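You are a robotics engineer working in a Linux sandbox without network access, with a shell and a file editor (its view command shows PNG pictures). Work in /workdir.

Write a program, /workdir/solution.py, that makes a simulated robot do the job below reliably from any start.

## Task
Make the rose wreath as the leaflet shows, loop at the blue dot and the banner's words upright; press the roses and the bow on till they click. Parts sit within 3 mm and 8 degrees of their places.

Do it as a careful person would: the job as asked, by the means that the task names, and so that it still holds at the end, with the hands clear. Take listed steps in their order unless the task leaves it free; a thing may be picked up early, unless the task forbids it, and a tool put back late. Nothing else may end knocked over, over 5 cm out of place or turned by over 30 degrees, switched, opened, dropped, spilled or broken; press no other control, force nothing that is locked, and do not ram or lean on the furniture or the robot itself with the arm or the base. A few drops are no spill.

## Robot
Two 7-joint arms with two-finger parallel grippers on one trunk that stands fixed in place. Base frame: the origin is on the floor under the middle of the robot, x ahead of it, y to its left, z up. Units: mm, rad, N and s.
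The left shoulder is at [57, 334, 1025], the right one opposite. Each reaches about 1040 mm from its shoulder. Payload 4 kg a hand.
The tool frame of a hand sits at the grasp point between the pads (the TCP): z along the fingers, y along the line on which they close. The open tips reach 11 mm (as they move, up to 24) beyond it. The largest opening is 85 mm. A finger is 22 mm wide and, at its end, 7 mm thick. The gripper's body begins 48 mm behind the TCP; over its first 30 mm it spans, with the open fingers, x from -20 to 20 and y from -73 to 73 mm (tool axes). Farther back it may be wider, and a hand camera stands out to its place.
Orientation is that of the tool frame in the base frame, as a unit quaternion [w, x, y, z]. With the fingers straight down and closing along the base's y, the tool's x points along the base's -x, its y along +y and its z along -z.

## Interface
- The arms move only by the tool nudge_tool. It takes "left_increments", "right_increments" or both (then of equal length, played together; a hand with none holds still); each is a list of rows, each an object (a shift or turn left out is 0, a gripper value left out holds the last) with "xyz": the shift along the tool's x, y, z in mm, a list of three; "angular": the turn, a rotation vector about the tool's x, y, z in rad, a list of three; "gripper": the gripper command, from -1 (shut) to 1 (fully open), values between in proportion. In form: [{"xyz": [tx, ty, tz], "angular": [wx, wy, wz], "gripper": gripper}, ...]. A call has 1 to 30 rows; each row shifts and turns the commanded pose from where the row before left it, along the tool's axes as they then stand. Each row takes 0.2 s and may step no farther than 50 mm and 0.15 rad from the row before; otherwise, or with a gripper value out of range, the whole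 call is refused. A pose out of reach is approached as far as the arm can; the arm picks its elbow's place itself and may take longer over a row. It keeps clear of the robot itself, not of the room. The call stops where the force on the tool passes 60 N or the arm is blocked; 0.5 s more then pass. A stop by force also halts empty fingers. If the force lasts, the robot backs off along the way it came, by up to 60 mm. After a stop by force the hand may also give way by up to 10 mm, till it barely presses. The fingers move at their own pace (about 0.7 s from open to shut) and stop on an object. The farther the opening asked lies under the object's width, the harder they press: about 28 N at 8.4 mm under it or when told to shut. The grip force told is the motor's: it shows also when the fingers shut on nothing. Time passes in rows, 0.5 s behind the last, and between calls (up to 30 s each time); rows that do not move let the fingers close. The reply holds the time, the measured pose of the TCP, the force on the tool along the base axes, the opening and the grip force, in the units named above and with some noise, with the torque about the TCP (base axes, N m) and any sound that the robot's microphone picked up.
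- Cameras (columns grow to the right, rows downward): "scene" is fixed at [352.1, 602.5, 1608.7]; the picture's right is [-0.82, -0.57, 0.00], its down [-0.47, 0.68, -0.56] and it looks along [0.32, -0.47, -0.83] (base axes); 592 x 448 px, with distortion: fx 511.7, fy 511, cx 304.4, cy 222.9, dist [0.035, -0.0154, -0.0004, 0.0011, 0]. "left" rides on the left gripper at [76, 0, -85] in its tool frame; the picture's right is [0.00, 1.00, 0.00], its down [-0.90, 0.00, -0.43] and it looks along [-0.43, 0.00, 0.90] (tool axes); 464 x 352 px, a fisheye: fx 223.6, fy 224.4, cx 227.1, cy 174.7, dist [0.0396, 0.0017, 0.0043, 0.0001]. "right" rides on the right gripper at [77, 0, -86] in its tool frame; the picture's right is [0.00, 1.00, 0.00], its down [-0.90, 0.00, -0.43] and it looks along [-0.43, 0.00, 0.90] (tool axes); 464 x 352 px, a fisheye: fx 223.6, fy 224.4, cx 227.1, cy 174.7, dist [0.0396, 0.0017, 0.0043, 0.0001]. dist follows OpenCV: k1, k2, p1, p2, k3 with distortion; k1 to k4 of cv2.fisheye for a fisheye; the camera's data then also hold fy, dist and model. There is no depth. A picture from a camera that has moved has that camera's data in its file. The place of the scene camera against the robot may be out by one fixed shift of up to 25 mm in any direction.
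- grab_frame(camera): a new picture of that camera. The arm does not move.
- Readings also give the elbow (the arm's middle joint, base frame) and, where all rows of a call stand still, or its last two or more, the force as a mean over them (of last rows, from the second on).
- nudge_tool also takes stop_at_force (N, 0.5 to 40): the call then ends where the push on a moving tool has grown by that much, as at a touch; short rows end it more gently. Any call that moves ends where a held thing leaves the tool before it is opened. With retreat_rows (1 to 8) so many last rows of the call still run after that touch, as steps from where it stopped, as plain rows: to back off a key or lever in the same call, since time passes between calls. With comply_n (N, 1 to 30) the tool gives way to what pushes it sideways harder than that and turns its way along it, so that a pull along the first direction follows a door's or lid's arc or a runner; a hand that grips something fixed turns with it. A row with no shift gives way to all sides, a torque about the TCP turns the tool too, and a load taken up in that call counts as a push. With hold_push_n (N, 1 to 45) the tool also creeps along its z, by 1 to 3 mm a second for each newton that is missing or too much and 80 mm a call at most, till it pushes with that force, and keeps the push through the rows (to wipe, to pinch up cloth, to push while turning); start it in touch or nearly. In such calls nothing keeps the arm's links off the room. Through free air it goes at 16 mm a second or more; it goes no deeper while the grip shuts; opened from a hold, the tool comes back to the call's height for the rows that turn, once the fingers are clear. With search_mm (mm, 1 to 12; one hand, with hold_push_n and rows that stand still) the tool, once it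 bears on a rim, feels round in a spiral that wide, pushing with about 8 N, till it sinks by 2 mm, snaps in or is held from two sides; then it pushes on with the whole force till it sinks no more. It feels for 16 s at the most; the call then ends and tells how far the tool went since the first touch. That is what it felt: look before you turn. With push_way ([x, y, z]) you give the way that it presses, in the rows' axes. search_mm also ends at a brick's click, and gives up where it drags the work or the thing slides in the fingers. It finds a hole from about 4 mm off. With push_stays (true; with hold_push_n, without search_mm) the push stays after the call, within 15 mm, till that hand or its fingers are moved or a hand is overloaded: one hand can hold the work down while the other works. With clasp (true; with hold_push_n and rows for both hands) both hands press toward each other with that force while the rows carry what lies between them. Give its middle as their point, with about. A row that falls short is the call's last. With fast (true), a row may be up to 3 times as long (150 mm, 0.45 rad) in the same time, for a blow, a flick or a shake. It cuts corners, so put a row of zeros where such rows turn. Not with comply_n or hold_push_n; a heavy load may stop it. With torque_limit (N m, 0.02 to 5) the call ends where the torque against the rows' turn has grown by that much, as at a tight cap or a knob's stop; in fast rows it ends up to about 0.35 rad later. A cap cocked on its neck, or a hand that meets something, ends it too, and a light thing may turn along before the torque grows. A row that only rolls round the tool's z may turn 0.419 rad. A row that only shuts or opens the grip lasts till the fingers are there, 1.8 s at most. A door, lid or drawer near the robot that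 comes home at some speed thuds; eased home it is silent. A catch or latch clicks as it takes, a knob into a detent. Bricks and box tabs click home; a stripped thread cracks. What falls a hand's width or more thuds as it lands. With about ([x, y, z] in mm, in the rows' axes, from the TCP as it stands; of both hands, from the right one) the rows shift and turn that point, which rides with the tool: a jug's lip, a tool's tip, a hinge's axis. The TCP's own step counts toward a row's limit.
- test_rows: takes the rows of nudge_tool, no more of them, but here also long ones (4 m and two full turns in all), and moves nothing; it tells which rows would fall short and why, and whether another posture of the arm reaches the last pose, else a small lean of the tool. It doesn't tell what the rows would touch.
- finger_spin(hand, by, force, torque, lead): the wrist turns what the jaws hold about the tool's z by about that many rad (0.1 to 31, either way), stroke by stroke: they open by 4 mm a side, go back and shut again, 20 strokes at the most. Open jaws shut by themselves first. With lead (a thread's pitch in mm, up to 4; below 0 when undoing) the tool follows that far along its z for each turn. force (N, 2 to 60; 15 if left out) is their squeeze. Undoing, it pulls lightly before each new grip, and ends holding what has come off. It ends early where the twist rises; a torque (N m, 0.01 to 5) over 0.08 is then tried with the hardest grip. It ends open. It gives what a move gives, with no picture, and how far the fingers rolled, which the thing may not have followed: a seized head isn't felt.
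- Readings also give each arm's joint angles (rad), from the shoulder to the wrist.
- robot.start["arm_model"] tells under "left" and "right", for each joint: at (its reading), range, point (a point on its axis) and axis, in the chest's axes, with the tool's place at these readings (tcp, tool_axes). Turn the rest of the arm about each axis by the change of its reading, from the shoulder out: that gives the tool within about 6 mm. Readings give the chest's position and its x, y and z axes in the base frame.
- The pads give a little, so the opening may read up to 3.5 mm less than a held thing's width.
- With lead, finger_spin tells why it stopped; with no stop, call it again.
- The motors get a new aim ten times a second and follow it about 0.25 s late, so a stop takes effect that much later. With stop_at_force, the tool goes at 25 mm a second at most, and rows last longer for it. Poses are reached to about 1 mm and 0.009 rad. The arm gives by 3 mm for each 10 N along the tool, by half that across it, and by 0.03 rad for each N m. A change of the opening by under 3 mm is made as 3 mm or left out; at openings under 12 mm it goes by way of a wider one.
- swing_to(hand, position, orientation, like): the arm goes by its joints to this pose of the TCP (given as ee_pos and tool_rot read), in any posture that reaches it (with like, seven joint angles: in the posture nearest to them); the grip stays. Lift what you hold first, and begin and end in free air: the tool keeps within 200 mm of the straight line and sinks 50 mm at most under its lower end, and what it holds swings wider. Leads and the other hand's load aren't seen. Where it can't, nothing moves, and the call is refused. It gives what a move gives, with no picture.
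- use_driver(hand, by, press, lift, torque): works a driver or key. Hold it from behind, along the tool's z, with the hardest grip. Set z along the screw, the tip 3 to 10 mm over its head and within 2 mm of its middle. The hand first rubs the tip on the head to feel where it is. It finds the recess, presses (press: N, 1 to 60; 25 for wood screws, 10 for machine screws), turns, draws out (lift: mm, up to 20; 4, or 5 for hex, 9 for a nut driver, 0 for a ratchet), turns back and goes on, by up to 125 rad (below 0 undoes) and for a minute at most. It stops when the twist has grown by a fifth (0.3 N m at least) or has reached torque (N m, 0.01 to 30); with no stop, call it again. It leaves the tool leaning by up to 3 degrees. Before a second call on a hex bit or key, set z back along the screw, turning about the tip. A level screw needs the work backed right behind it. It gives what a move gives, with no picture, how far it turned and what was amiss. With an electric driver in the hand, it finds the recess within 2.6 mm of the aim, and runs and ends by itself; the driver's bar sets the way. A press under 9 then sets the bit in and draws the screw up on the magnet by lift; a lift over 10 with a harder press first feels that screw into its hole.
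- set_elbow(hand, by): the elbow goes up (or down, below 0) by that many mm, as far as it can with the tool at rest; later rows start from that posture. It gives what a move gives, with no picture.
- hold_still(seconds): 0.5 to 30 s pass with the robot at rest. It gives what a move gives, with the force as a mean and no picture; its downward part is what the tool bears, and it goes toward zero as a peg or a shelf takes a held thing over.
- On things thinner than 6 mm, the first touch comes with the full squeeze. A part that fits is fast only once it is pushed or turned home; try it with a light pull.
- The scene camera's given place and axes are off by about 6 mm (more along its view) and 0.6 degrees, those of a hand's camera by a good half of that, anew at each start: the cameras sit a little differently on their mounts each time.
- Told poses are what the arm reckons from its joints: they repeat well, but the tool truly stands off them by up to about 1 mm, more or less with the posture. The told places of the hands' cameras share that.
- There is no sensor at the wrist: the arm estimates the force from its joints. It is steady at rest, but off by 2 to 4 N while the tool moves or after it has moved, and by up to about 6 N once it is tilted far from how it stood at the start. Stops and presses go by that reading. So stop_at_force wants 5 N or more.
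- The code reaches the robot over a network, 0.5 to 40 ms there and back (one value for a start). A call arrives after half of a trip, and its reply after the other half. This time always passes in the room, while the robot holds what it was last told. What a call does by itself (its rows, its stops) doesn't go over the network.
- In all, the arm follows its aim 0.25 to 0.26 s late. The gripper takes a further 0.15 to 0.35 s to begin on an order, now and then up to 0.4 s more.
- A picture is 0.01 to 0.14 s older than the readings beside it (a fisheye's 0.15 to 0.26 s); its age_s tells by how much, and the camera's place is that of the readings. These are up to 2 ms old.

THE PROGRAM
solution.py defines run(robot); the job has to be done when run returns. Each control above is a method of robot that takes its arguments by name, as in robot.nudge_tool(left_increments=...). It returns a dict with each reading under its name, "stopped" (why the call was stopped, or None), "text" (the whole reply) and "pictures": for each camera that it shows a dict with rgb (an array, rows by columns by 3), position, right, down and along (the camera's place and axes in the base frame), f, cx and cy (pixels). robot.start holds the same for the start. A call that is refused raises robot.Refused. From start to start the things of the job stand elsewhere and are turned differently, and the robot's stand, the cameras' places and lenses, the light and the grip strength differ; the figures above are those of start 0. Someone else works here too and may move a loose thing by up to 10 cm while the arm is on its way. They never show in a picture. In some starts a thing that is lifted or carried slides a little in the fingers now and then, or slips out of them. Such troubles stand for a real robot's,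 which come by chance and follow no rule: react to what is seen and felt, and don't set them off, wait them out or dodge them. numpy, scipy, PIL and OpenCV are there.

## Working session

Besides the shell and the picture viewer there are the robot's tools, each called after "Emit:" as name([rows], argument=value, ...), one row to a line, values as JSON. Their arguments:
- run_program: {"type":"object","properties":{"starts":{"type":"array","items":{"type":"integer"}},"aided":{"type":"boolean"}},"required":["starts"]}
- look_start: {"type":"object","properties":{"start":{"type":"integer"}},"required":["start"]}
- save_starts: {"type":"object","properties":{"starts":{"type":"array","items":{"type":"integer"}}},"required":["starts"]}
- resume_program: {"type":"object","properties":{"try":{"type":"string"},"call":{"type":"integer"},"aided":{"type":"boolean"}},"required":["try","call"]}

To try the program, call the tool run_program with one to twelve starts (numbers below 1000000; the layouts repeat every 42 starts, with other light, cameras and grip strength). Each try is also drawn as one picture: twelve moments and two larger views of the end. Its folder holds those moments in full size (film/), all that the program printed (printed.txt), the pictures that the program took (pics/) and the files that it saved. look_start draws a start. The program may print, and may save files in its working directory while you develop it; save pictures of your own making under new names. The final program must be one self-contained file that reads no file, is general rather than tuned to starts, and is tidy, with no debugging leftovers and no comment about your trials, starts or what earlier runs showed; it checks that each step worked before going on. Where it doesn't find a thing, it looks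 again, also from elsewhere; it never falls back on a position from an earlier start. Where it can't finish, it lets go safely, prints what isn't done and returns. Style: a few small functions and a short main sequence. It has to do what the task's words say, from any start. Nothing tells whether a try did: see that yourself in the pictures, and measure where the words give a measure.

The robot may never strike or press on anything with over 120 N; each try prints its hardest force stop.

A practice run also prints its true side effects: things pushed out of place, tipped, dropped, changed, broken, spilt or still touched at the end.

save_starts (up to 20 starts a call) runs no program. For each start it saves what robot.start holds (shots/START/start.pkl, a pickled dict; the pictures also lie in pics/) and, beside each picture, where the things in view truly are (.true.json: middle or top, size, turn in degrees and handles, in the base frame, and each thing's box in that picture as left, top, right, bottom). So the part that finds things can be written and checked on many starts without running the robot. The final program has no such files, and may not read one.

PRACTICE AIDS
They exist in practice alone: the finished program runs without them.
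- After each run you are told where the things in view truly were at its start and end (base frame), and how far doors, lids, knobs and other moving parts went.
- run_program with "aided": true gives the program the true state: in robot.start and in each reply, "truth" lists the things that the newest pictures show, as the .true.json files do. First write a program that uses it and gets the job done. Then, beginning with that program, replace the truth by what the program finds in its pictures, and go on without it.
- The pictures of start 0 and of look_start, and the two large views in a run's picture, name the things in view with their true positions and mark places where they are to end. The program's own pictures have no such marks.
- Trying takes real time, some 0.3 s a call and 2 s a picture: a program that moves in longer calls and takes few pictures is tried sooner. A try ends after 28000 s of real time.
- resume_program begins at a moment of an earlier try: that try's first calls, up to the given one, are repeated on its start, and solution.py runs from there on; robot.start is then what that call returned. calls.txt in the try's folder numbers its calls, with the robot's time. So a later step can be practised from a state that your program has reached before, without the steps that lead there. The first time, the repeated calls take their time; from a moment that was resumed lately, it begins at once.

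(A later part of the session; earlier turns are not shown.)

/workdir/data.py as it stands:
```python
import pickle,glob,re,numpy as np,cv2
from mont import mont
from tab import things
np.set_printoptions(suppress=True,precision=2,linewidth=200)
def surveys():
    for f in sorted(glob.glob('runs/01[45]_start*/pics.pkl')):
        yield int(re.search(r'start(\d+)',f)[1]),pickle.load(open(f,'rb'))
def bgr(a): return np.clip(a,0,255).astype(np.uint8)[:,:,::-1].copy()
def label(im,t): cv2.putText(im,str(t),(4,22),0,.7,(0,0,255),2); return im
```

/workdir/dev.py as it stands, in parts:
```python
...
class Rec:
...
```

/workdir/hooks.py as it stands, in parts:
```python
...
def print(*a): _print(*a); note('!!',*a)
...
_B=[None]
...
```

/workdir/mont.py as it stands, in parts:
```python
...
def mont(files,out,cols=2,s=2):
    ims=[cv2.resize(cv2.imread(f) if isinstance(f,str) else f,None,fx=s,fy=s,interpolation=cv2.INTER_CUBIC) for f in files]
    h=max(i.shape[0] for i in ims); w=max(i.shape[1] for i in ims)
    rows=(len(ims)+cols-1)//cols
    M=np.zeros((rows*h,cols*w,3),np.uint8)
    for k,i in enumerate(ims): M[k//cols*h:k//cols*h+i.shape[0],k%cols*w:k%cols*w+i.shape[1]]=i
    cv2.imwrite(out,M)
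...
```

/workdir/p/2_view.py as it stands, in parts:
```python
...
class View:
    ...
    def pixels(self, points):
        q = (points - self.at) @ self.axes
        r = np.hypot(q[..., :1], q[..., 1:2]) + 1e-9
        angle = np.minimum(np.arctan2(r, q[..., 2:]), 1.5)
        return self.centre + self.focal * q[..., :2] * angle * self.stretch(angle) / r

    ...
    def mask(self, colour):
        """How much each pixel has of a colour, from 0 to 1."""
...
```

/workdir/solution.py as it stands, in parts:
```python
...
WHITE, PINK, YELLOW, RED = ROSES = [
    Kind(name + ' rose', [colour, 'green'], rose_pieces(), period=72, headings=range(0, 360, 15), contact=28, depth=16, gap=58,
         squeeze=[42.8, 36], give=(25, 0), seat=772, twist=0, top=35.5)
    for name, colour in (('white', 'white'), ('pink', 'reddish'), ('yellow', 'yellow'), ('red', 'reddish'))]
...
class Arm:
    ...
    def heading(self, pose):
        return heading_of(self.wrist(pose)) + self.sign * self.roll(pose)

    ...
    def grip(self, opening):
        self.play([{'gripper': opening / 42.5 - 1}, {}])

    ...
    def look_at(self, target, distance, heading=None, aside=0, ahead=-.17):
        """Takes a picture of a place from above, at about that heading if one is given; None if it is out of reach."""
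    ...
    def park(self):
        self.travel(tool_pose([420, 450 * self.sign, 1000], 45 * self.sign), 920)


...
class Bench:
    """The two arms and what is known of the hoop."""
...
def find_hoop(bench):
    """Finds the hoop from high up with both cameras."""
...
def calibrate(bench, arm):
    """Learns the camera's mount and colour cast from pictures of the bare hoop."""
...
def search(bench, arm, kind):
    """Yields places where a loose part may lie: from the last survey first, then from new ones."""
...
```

View /workdir/v/a.png

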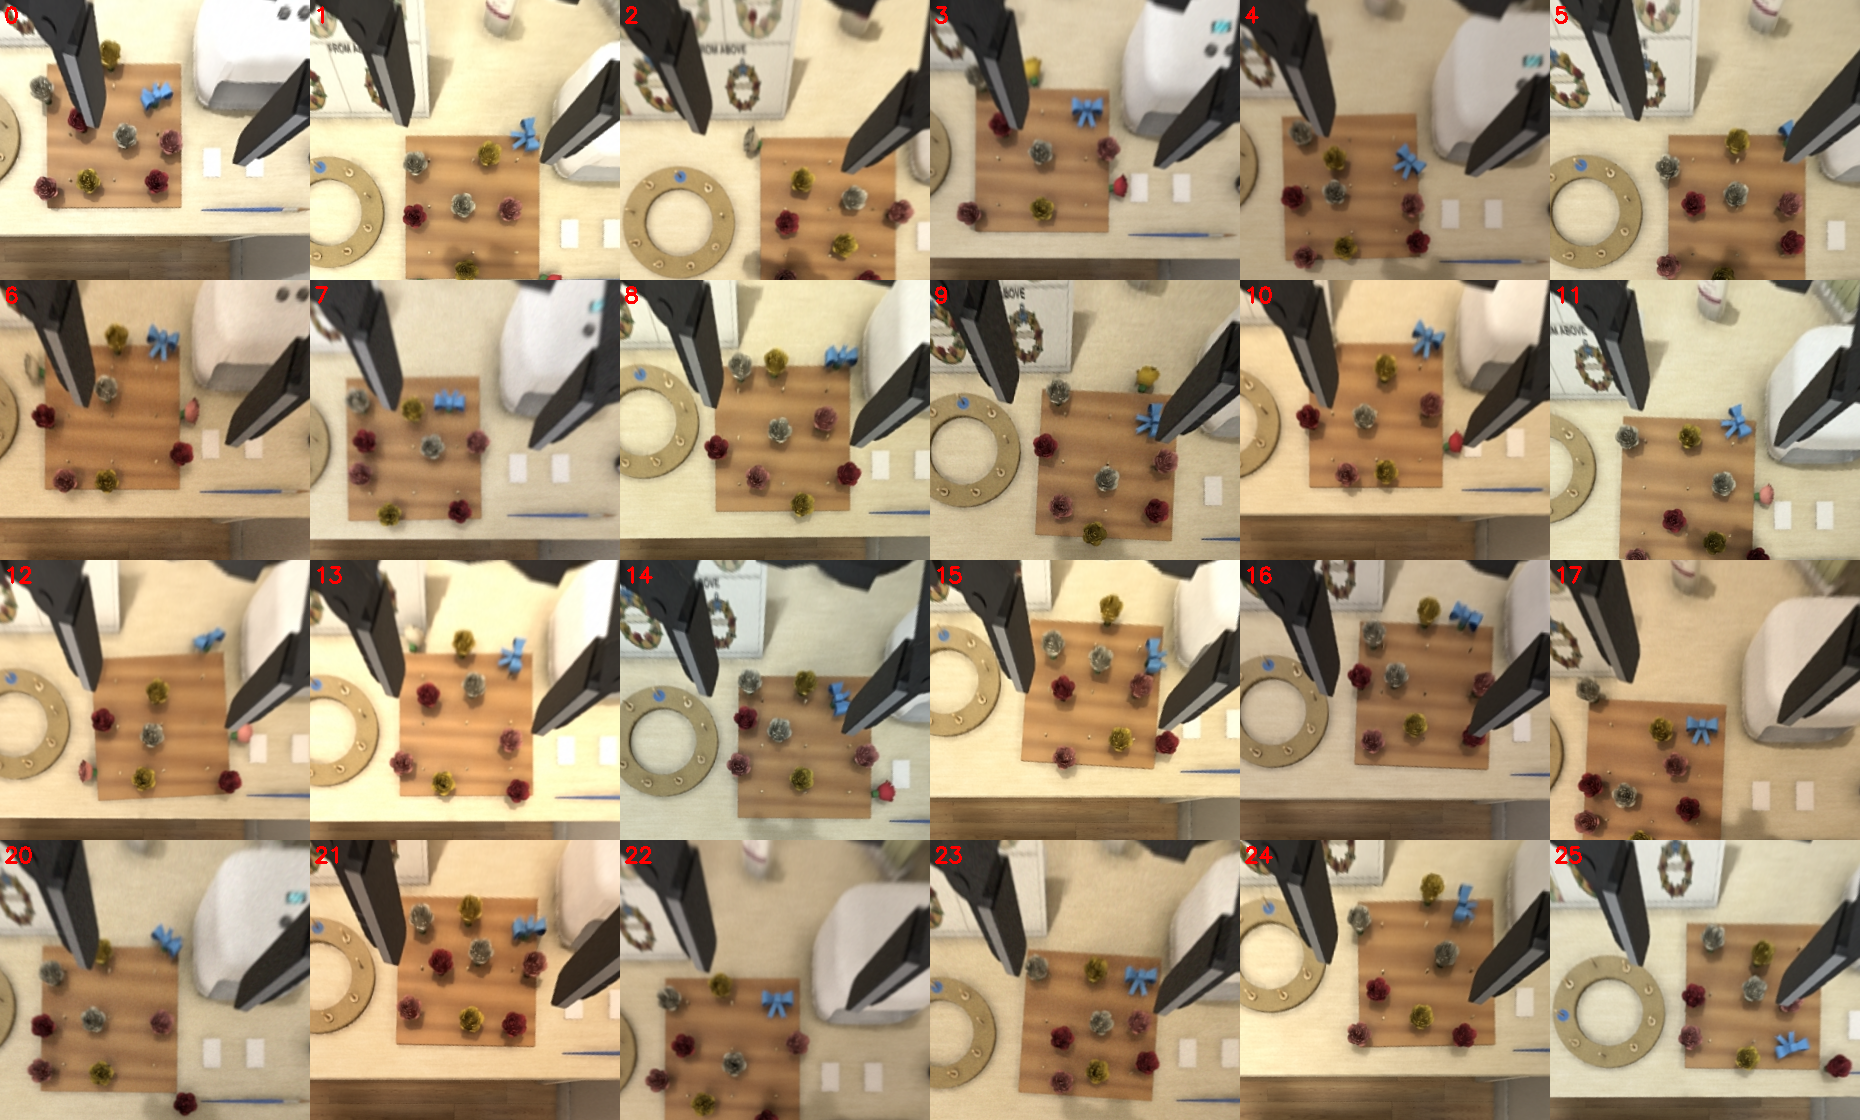

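View /workdir/v/b.png

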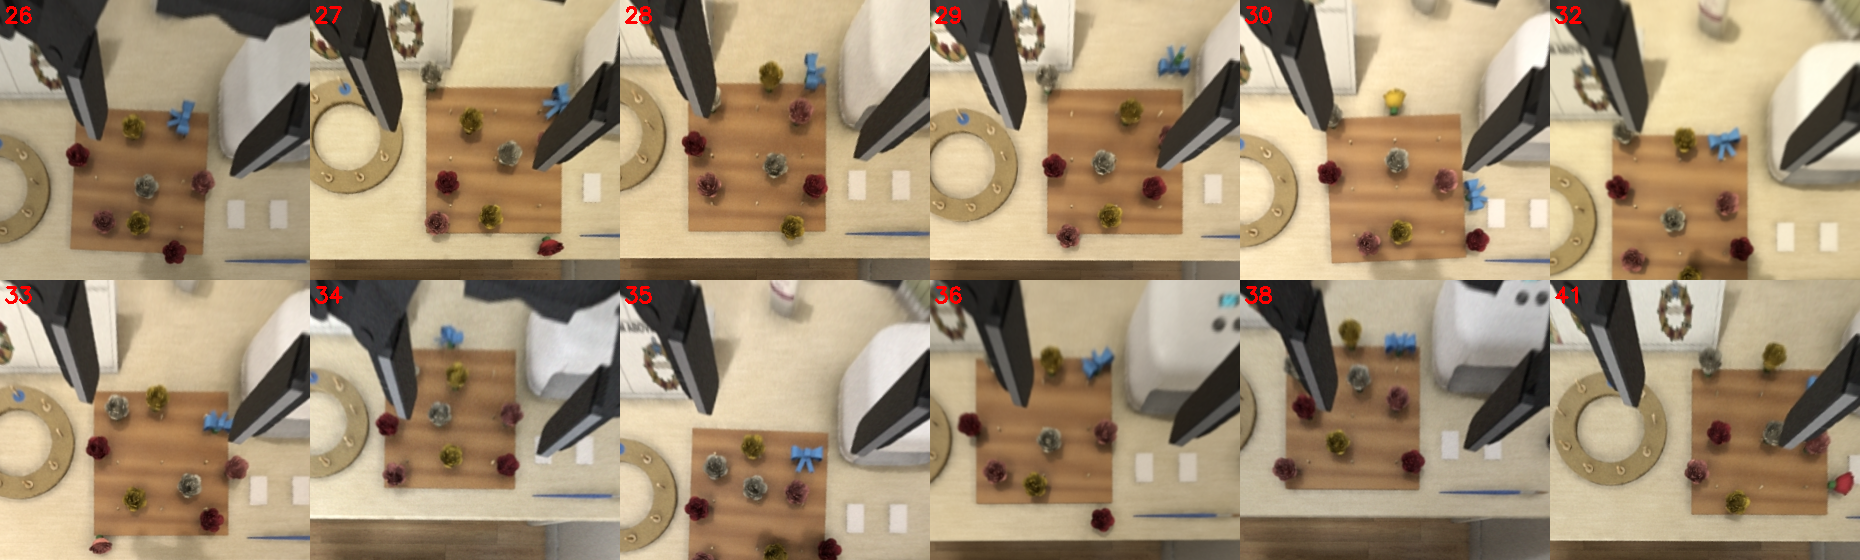

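```bash
cd /workdir; grep -h "plan white" runs/0[23]*_start{2,6,48,90}/log.txt | grep False | cut -c1-100 | head; cat > exp_w.py <<'E'

def _run(robot):
    bench=Bench(robot); _B[0]=bench; find_hoop(bench); arm=bench.right
    x=bench.hoop[0]
    at=np.array([815,-232,770.]) if 600<x<660 else np.array([678,-255,770.]) if x<560 else np.array([800,-85,770.])
    calibrate(bench,arm)
    next(search(bench,arm,PINK)); arm.grip(58)
    arm.look_at(at,185); heading=arm.heading(arm.pose)
    for by in (90,180,270): arm.look_at(at,165,heading+by,ahead=-.35)
    arm.park()
E
cat p/*.py hooks.py exp_w.py > solution.py
```

```text
c505 plan white rose <678.0 -305.1 753.1|89.5 61.4 -3.6> 0.19 False 7.33 [-87.8 -31.3 -3.0]
c507 plan white rose <679.1 -304.4 755.0|97.1 62.5 4.9> 0.20 False 6.95 [-86.5 -32.7 0.4]
c445 plan white rose <787.2 -70.7 755.0|1.3 -36.1 35.2> 0.29 False 2.62 [-123.3 12.6 -14.4]
c466 plan white rose <783.7 -103.2 754.9|-134.8 -50.3 43.1> 0.28 False 6.76 [-91.3 -1.7 -12.9]
c468 plan white rose <784.3 -103.4 754.6|-129.0 -53.0 36.2> 0.27 False 7.20 [-100.3 -11.9 -19.1]
c415 plan white rose <774.8 -103.0 763.2|101.5 60.5 5.1> 0.28 False 10.46 [-101.1 -16.3 -20.8]
c417 plan white rose <783.4 -104.5 753.4|117.9 56.2 23.4> 0.30 False 14.33 [-108.5 -17.4 -21.2]grep: runs/0[23]*_start48/log.txt: No such file or directory
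```

```bash
cd /workdir; sed -i 's/np.array(\[678,-255,770.\])/np.array([679,-285,770.])/' exp_w.py; cat p/*.py hooks.py exp_w.py > solution.py; python -c "import solution"
```

```text
(no output)
```

Emit:
run_program(starts=[55,97,139,181,44,86,128,48,132,174])

```text
start 55: the program ran to its end; ended at 56 s after 42 calls; force stops 0; side effects: none; picture: runs/046_start55/film.png
truly, at the start (base frame, mm): wreath hoop middle [630.0, -39.0, 765.0], turned -83.0 degrees; greeting banner middle [748.0, 261.0, 769.0], turned -89.0 degrees; hanging loop middle [656.0, 169.0, 769.0], turned -179.0 degrees; leaf pair middle [535.0, 347.0, 768.0], turned -89.0 degrees; leaf pair middle [538.0, 255.0, 768.0], turned -89.0 degrees; leaf pair middle [540.0, 163.0, 768.0], turned -89.0 degrees; leaf pair middle [593.0, 349.0, 768.0], turned -89.0 degrees; leaf pair middle [596.0, 257.0, 768.0], turned -89.0 degrees; leaf pair middle [598.0, 165.0, 768.0], turned -89.0 degrees; leaf pair middle [651.0, 350.0, 768.0], turned -89.0 degrees; leaf pair middle [654.0, 258.0, 768.0], turned -89.0 degrees; wreath rose middle [705.0, -349.0, 774.0], turned -16.0 degrees; wreath rose middle [553.0, -210.0, 774.0], turned -94.0 degrees; wreath rose middle [788.0, -329.0, 774.0], turned -69.0 degrees; wreath rose middle [499.0, -434.0, 774.0], turned 55.0 degrees; wreath rose middle [598.0, -420.0, 774.0], turned 129.0 degrees
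truly, at the end (base frame, mm): wreath hoop middle [630.0, -39.0, 765.0], turned -83.0 degrees; greeting banner middle [748.0, 261.0, 769.0], turned -89.0 degrees; hanging loop middle [656.0, 169.0, 769.0], turned -179.0 degrees; leaf pair middle [535.0, 347.0, 768.0], turned -89.0 degrees; leaf pair middle [538.0, 255.0, 768.0], turned -89.0 degrees; leaf pair middle [540.0, 163.0, 768.0], turned -89.0 degrees; leaf pair middle [593.0, 349.0, 768.0], turned -89.0 degrees; leaf pair middle [596.0, 257.0, 768.0], turned -89.0 degrees; leaf pair middle [598.0, 165.0, 768.0], turned -89.0 degrees; leaf pair middle [651.0, 350.0, 768.0], turned -89.0 degrees; leaf pair middle [654.0, 258.0, 768.0], turned -89.0 degrees; wreath rose middle [705.0, -349.0, 774.0], turned -16.0 degrees; wreath rose middle [553.0, -210.0, 774.0], turned -94.0 degrees; wreath rose middle [788.0, -329.0, 774.0], turned -69.0 degrees; wreath rose middle [499.0, -434.0, 774.0], turned 55.0 degrees; wreath rose middle [598.0, -420.0, 774.0], turned 129.0 degrees

start 97: the program ran to its end; ended at 55 s after 42 calls; force stops 0; side effects: none; picture: runs/046_start97/film.png
truly, at the start (base frame, mm): wreath hoop middle [630.0, -39.0, 765.0], turned -83.0 degrees; greeting banner middle [748.0, 261.0, 769.0], turned -88.0 degrees; hanging loop middle [656.0, 169.0, 769.0], turned -178.0 degrees; leaf pair middle [535.0, 347.0, 768.0], turned -88.0 degrees; leaf pair middle [538.0, 255.0, 768.0], turned -88.0 degrees; leaf pair middle [540.0, 163.0, 768.0], turned -88.0 degrees; leaf pair middle [593.0, 349.0, 768.0], turned -88.0 degrees; leaf pair middle [596.0, 257.0, 768.0], turned -88.0 degrees; leaf pair middle [598.0, 165.0, 768.0], turned -88.0 degrees; leaf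 pair middle [651.0, 350.0, 768.0], turned -88.0 degrees; leaf pair middle [654.0, 258.0, 768.0], turned -88.0 degrees; wreath rose middle [705.0, -349.0, 774.0], turned -16.0 degrees; wreath rose middle [553.0, -210.0, 774.0], turned -94.0 degrees; wreath rose middle [788.0, -329.0, 774.0], turned -69.0 degrees; wreath rose middle [499.0, -434.0, 774.0], turned 55.0 degrees; wreath rose middle [598.0, -419.0, 774.0], turned 129.0 degrees
truly, at the end (base frame, mm): wreath hoop middle [630.0, -39.0, 765.0], turned -83.0 degrees; greeting banner middle [748.0, 261.0, 769.0], turned -88.0 degrees; hanging loop middle [656.0, 169.0, 769.0], turned -178.0 degrees; leaf pair middle [535.0, 347.0, 768.0], turned -88.0 degrees; leaf pair middle [538.0, 255.0, 768.0], turned -88.0 degrees; leaf pair middle [540.0, 163.0, 768.0], turned -88.0 degrees; leaf pair middle [593.0, 349.0, 768.0], turned -88.0 degrees; leaf pair middle [596.0, 257.0, 768.0], turned -88.0 degrees; leaf pair middle [598.0, 165.0, 768.0], turned -88.0 degrees; leaf pair middle [651.0, 350.0, 768.0], turned -88.0 degrees; leaf pair middle [654.0, 258.0, 768.0], turned -88.0 degrees; wreath rose middle [705.0, -349.0, 774.0], turned -16.0 degrees; wreath rose middle [553.0, -210.0, 774.0], turned -94.0 degrees; wreath rose middle [788.0, -329.0, 774.0], turned -69.0 degrees; wreath rose middle [499.0, -434.0, 774.0], turned 55.0 degrees; wreath rose middle [598.0, -419.0, 774.0], turned 129.0 degrees

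start 139: the program ran to its end; ended at 55 s after 42 calls; force stops 0; side effects: none; picture: runs/046_start139/film.png
truly, at the start (base frame, mm): wreath hoop middle [630.0, -39.0, 765.0], turned -83.0 degrees; greeting banner middle [748.0, 261.0, 769.0], turned -89.0 degrees; hanging loop middle [656.0, 169.0, 769.0], turned -179.0 degrees; leaf pair middle [535.0, 347.0, 768.0], turned -89.0 degrees; leaf pair middle [538.0, 255.0, 768.0], turned -89.0 degrees; leaf pair middle [540.0, 163.0, 768.0], turned -89.0 degrees; leaf pair middle [593.0, 349.0, 768.0], turned -89.0 degrees; leaf pair middle [596.0, 257.0, 768.0], turned -89.0 degrees; leaf pair middle [598.0, 165.0, 768.0], turned -89.0 degrees; leaf pair middle [651.0, 350.0, 768.0], turned -89.0 degrees; leaf pair middle [654.0, 258.0, 768.0], turned -89.0 degrees; wreath rose middle [705.0, -349.0, 774.0], turned -16.0 degrees; wreath rose middle [553.0, -210.0, 774.0], turned -94.0 degrees; wreath rose middle [788.0, -329.0, 774.0], turned -69.0 degrees; wreath rose middle [499.0, -434.0, 774.0], turned 55.0 degrees; wreath rose middle [598.0, -420.0, 774.0], turned 129.0 degrees
truly, at the end (base frame, mm): wreath hoop middle [630.0, -39.0, 765.0], turned -83.0 degrees; greeting banner middle [748.0, 261.0, 769.0], turned -89.0 degrees; hanging loop middle [656.0, 169.0, 769.0], turned -179.0 degrees; leaf pair middle [535.0, 347.0, 768.0], turned -89.0 degrees; leaf pair middle [538.0, 255.0, 768.0], turned -89.0 degrees; leaf pair middle [540.0, 163.0, 768.0], turned -89.0 degrees; leaf pair middle [593.0, 349.0, 768.0], turned -89.0 degrees; leaf pair middle [596.0, 257.0, 768.0], turned -89.0 degrees; leaf pair middle [598.0, 165.0, 768.0], turned -89.0 degrees;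 leaf pair middle [651.0, 350.0, 768.0], turned -89.0 degrees; leaf pair middle [654.0, 258.0, 768.0], turned -89.0 degrees; wreath rose middle [705.0, -349.0, 774.0], turned -16.0 degrees; wreath rose middle [553.0, -210.0, 774.0], turned -94.0 degrees; wreath rose middle [788.0, -329.0, 774.0], turned -69.0 degrees; wreath rose middle [499.0, -434.0, 774.0], turned 55.0 degrees; wreath rose middle [598.0, -420.0, 774.0], turned 129.0 degrees

start 181: the program ran to its end; ended at 55 s after 42 calls; force stops 0; side effects: none; picture: runs/046_start181/film.png
truly, at the start (base frame, mm): wreath hoop middle [630.0, -39.0, 765.0], turned -83.0 degrees; greeting banner middle [748.0, 261.0, 769.0], turned -89.0 degrees; hanging loop middle [656.0, 169.0, 769.0], turned -179.0 degrees; leaf pair middle [535.0, 347.0, 768.0], turned -89.0 degrees; leaf pair middle [538.0, 255.0, 768.0], turned -89.0 degrees; leaf pair middle [540.0, 163.0, 768.0], turned -89.0 degrees; leaf pair middle [593.0, 349.0, 768.0], turned -89.0 degrees; leaf pair middle [596.0, 257.0, 768.0], turned -89.0 degrees; leaf pair middle [598.0, 165.0, 768.0], turned -89.0 degrees; leaf pair middle [651.0, 350.0, 768.0], turned -89.0 degrees; leaf pair middle [654.0, 258.0, 768.0], turned -89.0 degrees; wreath rose middle [705.0, -349.0, 774.0], turned -16.0 degrees; wreath rose middle [553.0, -210.0, 774.0], turned -94.0 degrees; wreath rose middle [788.0, -329.0, 774.0], turned -69.0 degrees; wreath rose middle [499.0, -434.0, 774.0], turned 55.0 degrees; wreath rose middle [598.0, -420.0, 774.0], turned 129.0 degrees
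truly, at the end (base frame, mm): wreath hoop middle [630.0, -39.0, 765.0], turned -83.0 degrees; greeting banner middle [748.0, 261.0, 769.0], turned -89.0 degrees; hanging loop middle [656.0, 169.0, 769.0], turned -179.0 degrees; leaf pair middle [535.0, 347.0, 768.0], turned -89.0 degrees; leaf pair middle [538.0, 255.0, 768.0], turned -89.0 degrees; leaf pair middle [540.0, 163.0, 768.0], turned -89.0 degrees; leaf pair middle [593.0, 349.0, 768.0], turned -89.0 degrees; leaf pair middle [596.0, 257.0, 768.0], turned -89.0 degrees; leaf pair middle [598.0, 165.0, 768.0], turned -89.0 degrees; leaf pair middle [651.0, 350.0, 768.0], turned -89.0 degrees; leaf pair middle [654.0, 258.0, 768.0], turned -89.0 degrees; wreath rose middle [705.0, -349.0, 774.0], turned -16.0 degrees; wreath rose middle [553.0, -210.0, 774.0], turned -94.0 degrees; wreath rose middle [788.0, -329.0, 774.0], turned -69.0 degrees; wreath rose middle [499.0, -434.0, 774.0], turned 55.0 degrees; wreath rose middle [598.0, -420.0, 774.0], turned 129.0 degrees

start 44: the program ran to its end; ended at 78 s after 42 calls; force stops 0; side effects: none; picture: runs/046_start44/film.png
truly, at the start (base frame, mm): wreath hoop middle [519.0, -136.0, 765.0], turned -93.0 degrees; greeting banner middle [649.0, 158.0, 769.0], turned -88.0 degrees; hanging loop middle [557.0, 66.0, 769.0], turned -178.0 degrees; leaf pair middle [436.0, 244.0, 768.0], turned -88.0 degrees; leaf pair middle [439.0, 152.0, 768.0], turned -88.0 degrees; leaf pair middle [441.0, 60.0, 768.0], turned -88.0 degrees; leaf pair middle [494.0, 246.0, 768.0], turned -88.0 degrees; leaf pair middle [497.0, 154.0, 768.0], turned -88.0 degrees; leaf pair middle [499.0, 62.0, 768.0], turned -88.0 degrees; leaf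 pair middle [552.0, 247.0, 768.0], turned -88.0 degrees; leaf pair middle [555.0, 155.0, 768.0], turned -88.0 degrees; wreath rose middle [559.0, -482.0, 774.0], turned -108.0 degrees; wreath rose middle [402.0, -351.0, 774.0], turned 127.0 degrees; wreath rose middle [594.0, -383.0, 774.0], turned 169.0 degrees; wreath rose middle [399.0, -509.0, 774.0], turned 176.0 degrees; wreath rose middle [533.0, -570.0, 774.0], turned -132.0 degrees
truly, at the end (base frame, mm): wreath hoop middle [519.0, -136.0, 765.0], turned -93.0 degrees; greeting banner middle [649.0, 158.0, 769.0], turned -88.0 degrees; hanging loop middle [557.0, 66.0, 769.0], turned -178.0 degrees; leaf pair middle [436.0, 244.0, 768.0], turned -88.0 degrees; leaf pair middle [439.0, 152.0, 768.0], turned -88.0 degrees; leaf pair middle [441.0, 60.0, 768.0], turned -88.0 degrees; leaf pair middle [494.0, 246.0, 768.0], turned -88.0 degrees; leaf pair middle [497.0, 154.0, 768.0], turned -88.0 degrees; leaf pair middle [499.0, 62.0, 768.0], turned -88.0 degrees; leaf pair middle [552.0, 247.0, 768.0], turned -88.0 degrees; leaf pair middle [555.0, 155.0, 768.0], turned -88.0 degrees; wreath rose middle [559.0, -482.0, 774.0], turned -108.0 degrees; wreath rose middle [402.0, -351.0, 774.0], turned 127.0 degrees; wreath rose middle [594.0, -383.0, 774.0], turned 169.0 degrees; wreath rose middle [399.0, -509.0, 774.0], turned 176.0 degrees; wreath rose middle [533.0, -570.0, 774.0], turned -132.0 degrees

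start 86: the program ran to its end; ended at 58 s after 42 calls; force stops 0; side effects: none; picture: runs/046_start86/film.png
truly, at the start (base frame, mm): wreath hoop middle [519.0, -136.0, 765.0], turned -93.0 degrees; greeting banner middle [649.0, 158.0, 769.0], turned -88.0 degrees; hanging loop middle [557.0, 66.0, 769.0], turned -178.0 degrees; leaf pair middle [436.0, 244.0, 768.0], turned -88.0 degrees; leaf pair middle [439.0, 152.0, 768.0], turned -88.0 degrees; leaf pair middle [441.0, 60.0, 768.0], turned -88.0 degrees; leaf pair middle [494.0, 246.0, 768.0], turned -88.0 degrees; leaf pair middle [497.0, 154.0, 768.0], turned -88.0 degrees; leaf pair middle [499.0, 62.0, 768.0], turned -88.0 degrees; leaf pair middle [552.0, 247.0, 768.0], turned -88.0 degrees; leaf pair middle [555.0, 155.0, 768.0], turned -88.0 degrees; wreath rose middle [559.0, -482.0, 774.0], turned -108.0 degrees; wreath rose middle [402.0, -351.0, 774.0], turned 127.0 degrees; wreath rose middle [594.0, -383.0, 774.0], turned 169.0 degrees; wreath rose middle [399.0, -509.0, 774.0], turned 176.0 degrees; wreath rose middle [533.0, -570.0, 774.0], turned -132.0 degrees
truly, at the end (base frame, mm): wreath hoop middle [519.0, -136.0, 765.0], turned -93.0 degrees; greeting banner middle [649.0, 158.0, 769.0], turned -88.0 degrees; hanging loop middle [557.0, 66.0, 769.0], turned -178.0 degrees; leaf pair middle [436.0, 244.0, 768.0], turned -88.0 degrees; leaf pair middle [439.0, 152.0, 768.0], turned -88.0 degrees; leaf pair middle [441.0, 60.0, 768.0], turned -88.0 degrees; leaf pair middle [494.0, 246.0, 768.0], turned -88.0 degrees; leaf pair middle [497.0, 154.0, 768.0], turned -88.0 degrees; leaf pair middle [499.0, 62.0, 768.0], turned -88.0 degrees; leaf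 pair middle [552.0, 247.0, 768.0], turned -88.0 degrees; leaf pair middle [555.0, 155.0, 768.0], turned -88.0 degrees; wreath rose middle [559.0, -482.0, 774.0], turned -108.0 degrees; wreath rose middle [402.0, -351.0, 774.0], turned 127.0 degrees; wreath rose middle [594.0, -383.0, 774.0], turned 169.0 degrees; wreath rose middle [399.0, -509.0, 774.0], turned 176.0 degrees; wreath rose middle [533.0, -570.0, 774.0], turned -132.0 degrees

start 128: the program ran to its end; ended at 81 s after 43 calls; force stops 0; side effects: none; picture: runs/046_start128/film.png
truly, at the start (base frame, mm): wreath hoop middle [519.0, -136.0, 765.0], turned -93.0 degrees; greeting banner middle [649.0, 158.0, 769.0], turned -88.0 degrees; hanging loop middle [557.0, 66.0, 769.0], turned -178.0 degrees; leaf pair middle [436.0, 244.0, 768.0], turned -88.0 degrees; leaf pair middle [439.0, 152.0, 768.0], turned -88.0 degrees; leaf pair middle [441.0, 60.0, 768.0], turned -88.0 degrees; leaf pair middle [494.0, 246.0, 768.0], turned -88.0 degrees; leaf pair middle [497.0, 154.0, 768.0], turned -88.0 degrees; leaf pair middle [499.0, 62.0, 768.0], turned -88.0 degrees; leaf pair middle [552.0, 247.0, 768.0], turned -88.0 degrees; leaf pair middle [555.0, 155.0, 768.0], turned -88.0 degrees; wreath rose middle [559.0, -482.0, 774.0], turned -108.0 degrees; wreath rose middle [402.0, -351.0, 774.0], turned 127.0 degrees; wreath rose middle [594.0, -383.0, 774.0], turned 169.0 degrees; wreath rose middle [399.0, -509.0, 774.0], turned 176.0 degrees; wreath rose middle [533.0, -570.0, 774.0], turned -132.0 degrees
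truly, at the end (base frame, mm): wreath hoop middle [519.0, -136.0, 765.0], turned -93.0 degrees; greeting banner middle [649.0, 158.0, 769.0], turned -88.0 degrees; hanging loop middle [557.0, 66.0, 769.0], turned -178.0 degrees; leaf pair middle [436.0, 244.0, 768.0], turned -88.0 degrees; leaf pair middle [439.0, 152.0, 768.0], turned -88.0 degrees; leaf pair middle [441.0, 60.0, 768.0], turned -88.0 degrees; leaf pair middle [494.0, 246.0, 768.0], turned -88.0 degrees; leaf pair middle [497.0, 154.0, 768.0], turned -88.0 degrees; leaf pair middle [499.0, 62.0, 768.0], turned -88.0 degrees; leaf pair middle [552.0, 247.0, 768.0], turned -88.0 degrees; leaf pair middle [555.0, 155.0, 768.0], turned -88.0 degrees; wreath rose middle [559.0, -482.0, 774.0], turned -108.0 degrees; wreath rose middle [402.0, -351.0, 774.0], turned 127.0 degrees; wreath rose middle [594.0, -383.0, 774.0], turned 169.0 degrees; wreath rose middle [399.0, -509.0, 774.0], turned 176.0 degrees; wreath rose middle [533.0, -570.0, 774.0], turned -132.0 degrees

start 48: the program ran to its end; ended at 60 s after 41 calls; force stops 0; side effects: none; picture: runs/046_start48/film.png
truly, at the start (base frame, mm): wreath hoop middle [696.0, 66.0, 765.0], turned -88.0 degrees; greeting banner middle [790.0, 350.0, 769.0], turned -93.0 degrees; hanging loop middle [692.0, 266.0, 769.0], turned 177.0 degrees; leaf pair middle [585.0, 452.0, 768.0], turned -93.0 degrees; leaf pair middle [580.0, 360.0, 768.0], turned -93.0 degrees; leaf pair middle [576.0, 268.0, 768.0], turned -93.0 degrees; leaf pair middle [643.0, 449.0, 768.0], turned -93.0 degrees; leaf pair middle [638.0, 357.0, 768.0], turned -93.0 degrees; leaf pair middle [634.0, 265.0, 768.0], turned -93.0 degrees; leaf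 pair middle [701.0, 446.0, 768.0], turned -93.0 degrees; leaf pair middle [696.0, 355.0, 768.0], turned -93.0 degrees; wreath rose middle [730.0, -236.0, 774.0], turned -94.0 degrees; wreath rose middle [553.0, -158.0, 774.0], turned -7.0 degrees; wreath rose middle [829.0, -256.0, 774.0], turned 110.0 degrees; wreath rose middle [604.0, -380.0, 774.0], turned -13.0 degrees; wreath rose middle [696.0, -402.0, 765.0], turned -124.0 degrees
truly, at the end (base frame, mm): wreath hoop middle [696.0, 66.0, 765.0], turned -88.0 degrees; greeting banner middle [790.0, 350.0, 769.0], turned -93.0 degrees; hanging loop middle [692.0, 266.0, 769.0], turned 177.0 degrees; leaf pair middle [585.0, 452.0, 768.0], turned -93.0 degrees; leaf pair middle [580.0, 360.0, 768.0], turned -93.0 degrees; leaf pair middle [576.0, 268.0, 768.0], turned -93.0 degrees; leaf pair middle [643.0, 449.0, 768.0], turned -93.0 degrees; leaf pair middle [638.0, 357.0, 768.0], turned -93.0 degrees; leaf pair middle [634.0, 265.0, 768.0], turned -93.0 degrees; leaf pair middle [701.0, 446.0, 768.0], turned -93.0 degrees; leaf pair middle [696.0, 355.0, 768.0], turned -93.0 degrees; wreath rose middle [730.0, -236.0, 774.0], turned -94.0 degrees; wreath rose middle [553.0, -158.0, 774.0], turned -7.0 degrees; wreath rose middle [829.0, -256.0, 774.0], turned 110.0 degrees; wreath rose middle [604.0, -380.0, 774.0], turned -13.0 degrees; wreath rose middle [696.0, -402.0, 765.0], turned -124.0 degrees

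start 132: the program ran to its end; ended at 60 s after 41 calls; force stops 0; side effects: none; picture: runs/046_start132/film.png
truly, at the start (base frame, mm): wreath hoop middle [696.0, 67.0, 765.0], turned -88.0 degrees; greeting banner middle [790.0, 350.0, 769.0], turned -93.0 degrees; hanging loop middle [692.0, 266.0, 769.0], turned 177.0 degrees; leaf pair middle [585.0, 452.0, 768.0], turned -93.0 degrees; leaf pair middle [580.0, 360.0, 768.0], turned -93.0 degrees; leaf pair middle [576.0, 268.0, 768.0], turned -93.0 degrees; leaf pair middle [643.0, 449.0, 768.0], turned -93.0 degrees; leaf pair middle [638.0, 357.0, 768.0], turned -93.0 degrees; leaf pair middle [634.0, 266.0, 768.0], turned -93.0 degrees; leaf pair middle [701.0, 447.0, 768.0], turned -93.0 degrees; leaf pair middle [696.0, 355.0, 768.0], turned -93.0 degrees; wreath rose middle [730.0, -236.0, 774.0], turned -94.0 degrees; wreath rose middle [553.0, -158.0, 774.0], turned -7.0 degrees; wreath rose middle [829.0, -256.0, 774.0], turned 110.0 degrees; wreath rose middle [604.0, -380.0, 774.0], turned -13.0 degrees; wreath rose middle [696.0, -402.0, 765.0], turned -124.0 degrees
truly, at the end (base frame, mm): wreath hoop middle [696.0, 67.0, 765.0], turned -88.0 degrees; greeting banner middle [790.0, 350.0, 769.0], turned -93.0 degrees; hanging loop middle [692.0, 266.0, 769.0], turned 177.0 degrees; leaf pair middle [585.0, 452.0, 768.0], turned -93.0 degrees; leaf pair middle [580.0, 360.0, 768.0], turned -93.0 degrees; leaf pair middle [576.0, 268.0, 768.0], turned -93.0 degrees; leaf pair middle [643.0, 449.0, 768.0], turned -93.0 degrees; leaf pair middle [638.0, 357.0, 768.0], turned -93.0 degrees; leaf pair middle [634.0, 266.0, 768.0], turned -93.0 degrees; leaf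 pair middle [701.0, 447.0, 768.0], turned -93.0 degrees; leaf pair middle [696.0, 355.0, 768.0], turned -93.0 degrees; wreath rose middle [730.0, -236.0, 774.0], turned -94.0 degrees; wreath rose middle [553.0, -158.0, 774.0], turned -7.0 degrees; wreath rose middle [829.0, -256.0, 774.0], turned 110.0 degrees; wreath rose middle [604.0, -380.0, 774.0], turned -13.0 degrees; wreath rose middle [696.0, -402.0, 765.0], turned -124.0 degrees

start 174: the program ran to its end; ended at 62 s after 41 calls; force stops 0; side effects: none; picture: runs/046_start174/film.png
truly, at the start (base frame, mm): wreath hoop middle [696.0, 66.0, 765.0], turned -88.0 degrees; greeting banner middle [790.0, 350.0, 769.0], turned -93.0 degrees; hanging loop middle [692.0, 266.0, 769.0], turned 177.0 degrees; leaf pair middle [585.0, 452.0, 768.0], turned -93.0 degrees; leaf pair middle [580.0, 360.0, 768.0], turned -93.0 degrees; leaf pair middle [576.0, 268.0, 768.0], turned -93.0 degrees; leaf pair middle [643.0, 449.0, 768.0], turned -93.0 degrees; leaf pair middle [638.0, 357.0, 768.0], turned -93.0 degrees; leaf pair middle [634.0, 265.0, 768.0], turned -93.0 degrees; leaf pair middle [701.0, 446.0, 768.0], turned -93.0 degrees; leaf pair middle [696.0, 355.0, 768.0], turned -93.0 degrees; wreath rose middle [730.0, -236.0, 774.0], turned -94.0 degrees; wreath rose middle [553.0, -158.0, 774.0], turned -7.0 degrees; wreath rose middle [829.0, -256.0, 774.0], turned 110.0 degrees; wreath rose middle [604.0, -380.0, 774.0], turned -13.0 degrees; wreath rose middle [696.0, -402.0, 765.0], turned -124.0 degrees
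truly, at the end (base frame, mm): wreath hoop middle [696.0, 66.0, 765.0], turned -88.0 degrees; greeting banner middle [790.0, 350.0, 769.0], turned -93.0 degrees; hanging loop middle [692.0, 266.0, 769.0], turned 177.0 degrees; leaf pair middle [585.0, 452.0, 768.0], turned -93.0 degrees; leaf pair middle [580.0, 360.0, 768.0], turned -93.0 degrees; leaf pair middle [576.0, 268.0, 768.0], turned -93.0 degrees; leaf pair middle [643.0, 449.0, 768.0], turned -93.0 degrees; leaf pair middle [638.0, 357.0, 768.0], turned -93.0 degrees; leaf pair middle [634.0, 265.0, 768.0], turned -93.0 degrees; leaf pair middle [701.0, 446.0, 768.0], turned -93.0 degrees; leaf pair middle [696.0, 355.0, 768.0], turned -93.0 degrees; wreath rose middle [730.0, -236.0, 774.0], turned -94.0 degrees; wreath rose middle [553.0, -158.0, 774.0], turned -7.0 degrees; wreath rose middle [829.0, -256.0, 774.0], turned 110.0 degrees; wreath rose middle [604.0, -380.0, 774.0], turned -13.0 degrees; wreath rose middle [696.0, -402.0, 765.0], turned -124.0 degrees
```

```bash
cd /workdir; cat > t34.py <<'E'
from dev import *
AT={13:(815,-232,770.),2:(679,-285,770.),6:(800,-85,770.)}
def cases():
    for s in (55,97,139,181,44,86,128,48,132,174):
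        R=Rec('046_start%d'%s); n=len(R.views); yield s,R,np.array(AT[s%42]),[R.v(i) for i in range(n-4,n)]
if __name__=='__main__':
    A=[]
    for s,R,at,V in cases():
        for v in V[:3]:
            u=v.pixels(at); c=lambda im: cv2.resize(cv2.getRectSubPix(np.float32(im),(110,110),tuple(map(float,u))),None,fx=1.4,fy=1.4,interpolation=cv2.INTER_CUBIC)
            A.append(label(bgr(c(v.rgb)),s))
            red,green,blue=np.moveaxis(cv2.GaussianBlur(v.rgb,(0,0),1.),-1,0); L=red+green+blue+6; a=(red-green)/L; b=(blue-green)/L
            A.append(bgr(c(np.dstack([(a+.0)*2500,v.mask('white')*120,(-b)*2000]))))
    mont(A,'v/a.png',12,1)
E
python t34.py
```

```text
(no output)
```

View /workdir/v/a.png

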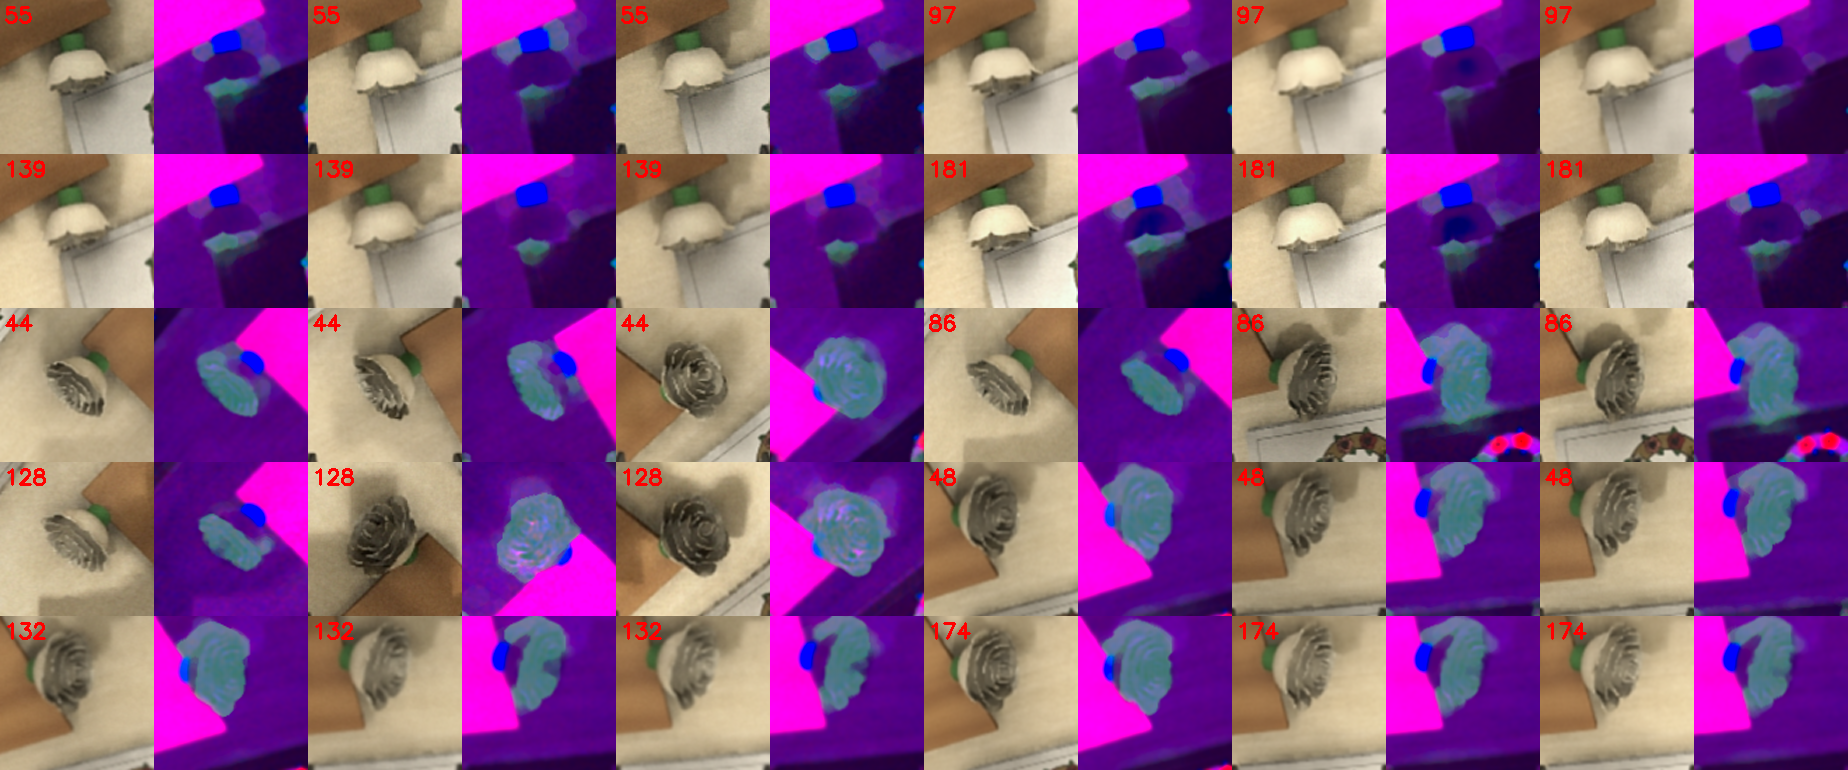

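```bash
cd /workdir; cat > t35.py <<'E'
from t34 import *
def ab(v,s=1.):
    red,green,blue=np.moveaxis(cv2.GaussianBlur(v.rgb,(0,0),s),-1,0); L=red+green+blue+6; return (red-green)/L,(blue-green)/L,np.log(L)
C=[(s,at,V[:2]) for s,R,at,V in cases()]
R=Rec('044_start13'); C.append((13,np.array(AT[13]),[R.v(100),R.v(112)]))
A=[]
for s,at,V in C:
    for v in V:
        a,b,l=ab(v); u=v.pixels(at); c=lambda im: cv2.resize(cv2.getRectSubPix(np.float32(im),(100,100),tuple(map(float,u))),None,fx=1.8,fy=1.8,interpolation=cv2.INTER_NEAREST)
        t=(v.open>0)&(abs(a-.03)<.04)&(b<-.05)&(b>-.11)&(l>np.percentile(l,50))
        print(s,'table %.3f %.3f %.2f'%(np.median(a[t]),np.median(b[t]),np.median(l[t])),end=' | ')
        A.append(label(bgr(c(v.rgb)),s)); A.append(cv2.applyColorMap(np.uint8(np.clip(c((b+.11)*2550),0,255)),cv2.COLORMAP_TURBO))
mont(A,'v/a.png',8,1)
E
python t35.py
```

```text
55 table 0.032 -0.067 6.19 | 55 table 0.033 -0.067 6.32 | 97 table 0.033 -0.064 6.35 | 97 table 0.032 -0.063 6.42 | 139 table 0.033 -0.065 6.40 | 139 table 0.032 -0.065 6.38 | 181 table 0.032 -0.065 6.42 | 181 table 0.032 -0.065 6.41 | 44 table 0.032 -0.064 6.24 | 44 table 0.032 -0.064 6.26 | 86 table 0.033 -0.067 6.25 | 86 table 0.033 -0.068 6.19 | 128 table 0.031 -0.064 6.28 | 128 table 0.030 -0.062 6.38 | 48 table 0.032 -0.066 6.26 | 48 table 0.033 -0.067 6.16 | 132 table 0.034 -0.067 6.24 | 132 table 0.035 -0.067 6.23 | 174 table 0.035 -0.067 6.28 | 174 table 0.035 -0.067 6.27 | 13 table 0.020 -0.067 6.50 | 13 table 0.011 -0.067 6.53 | 
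```

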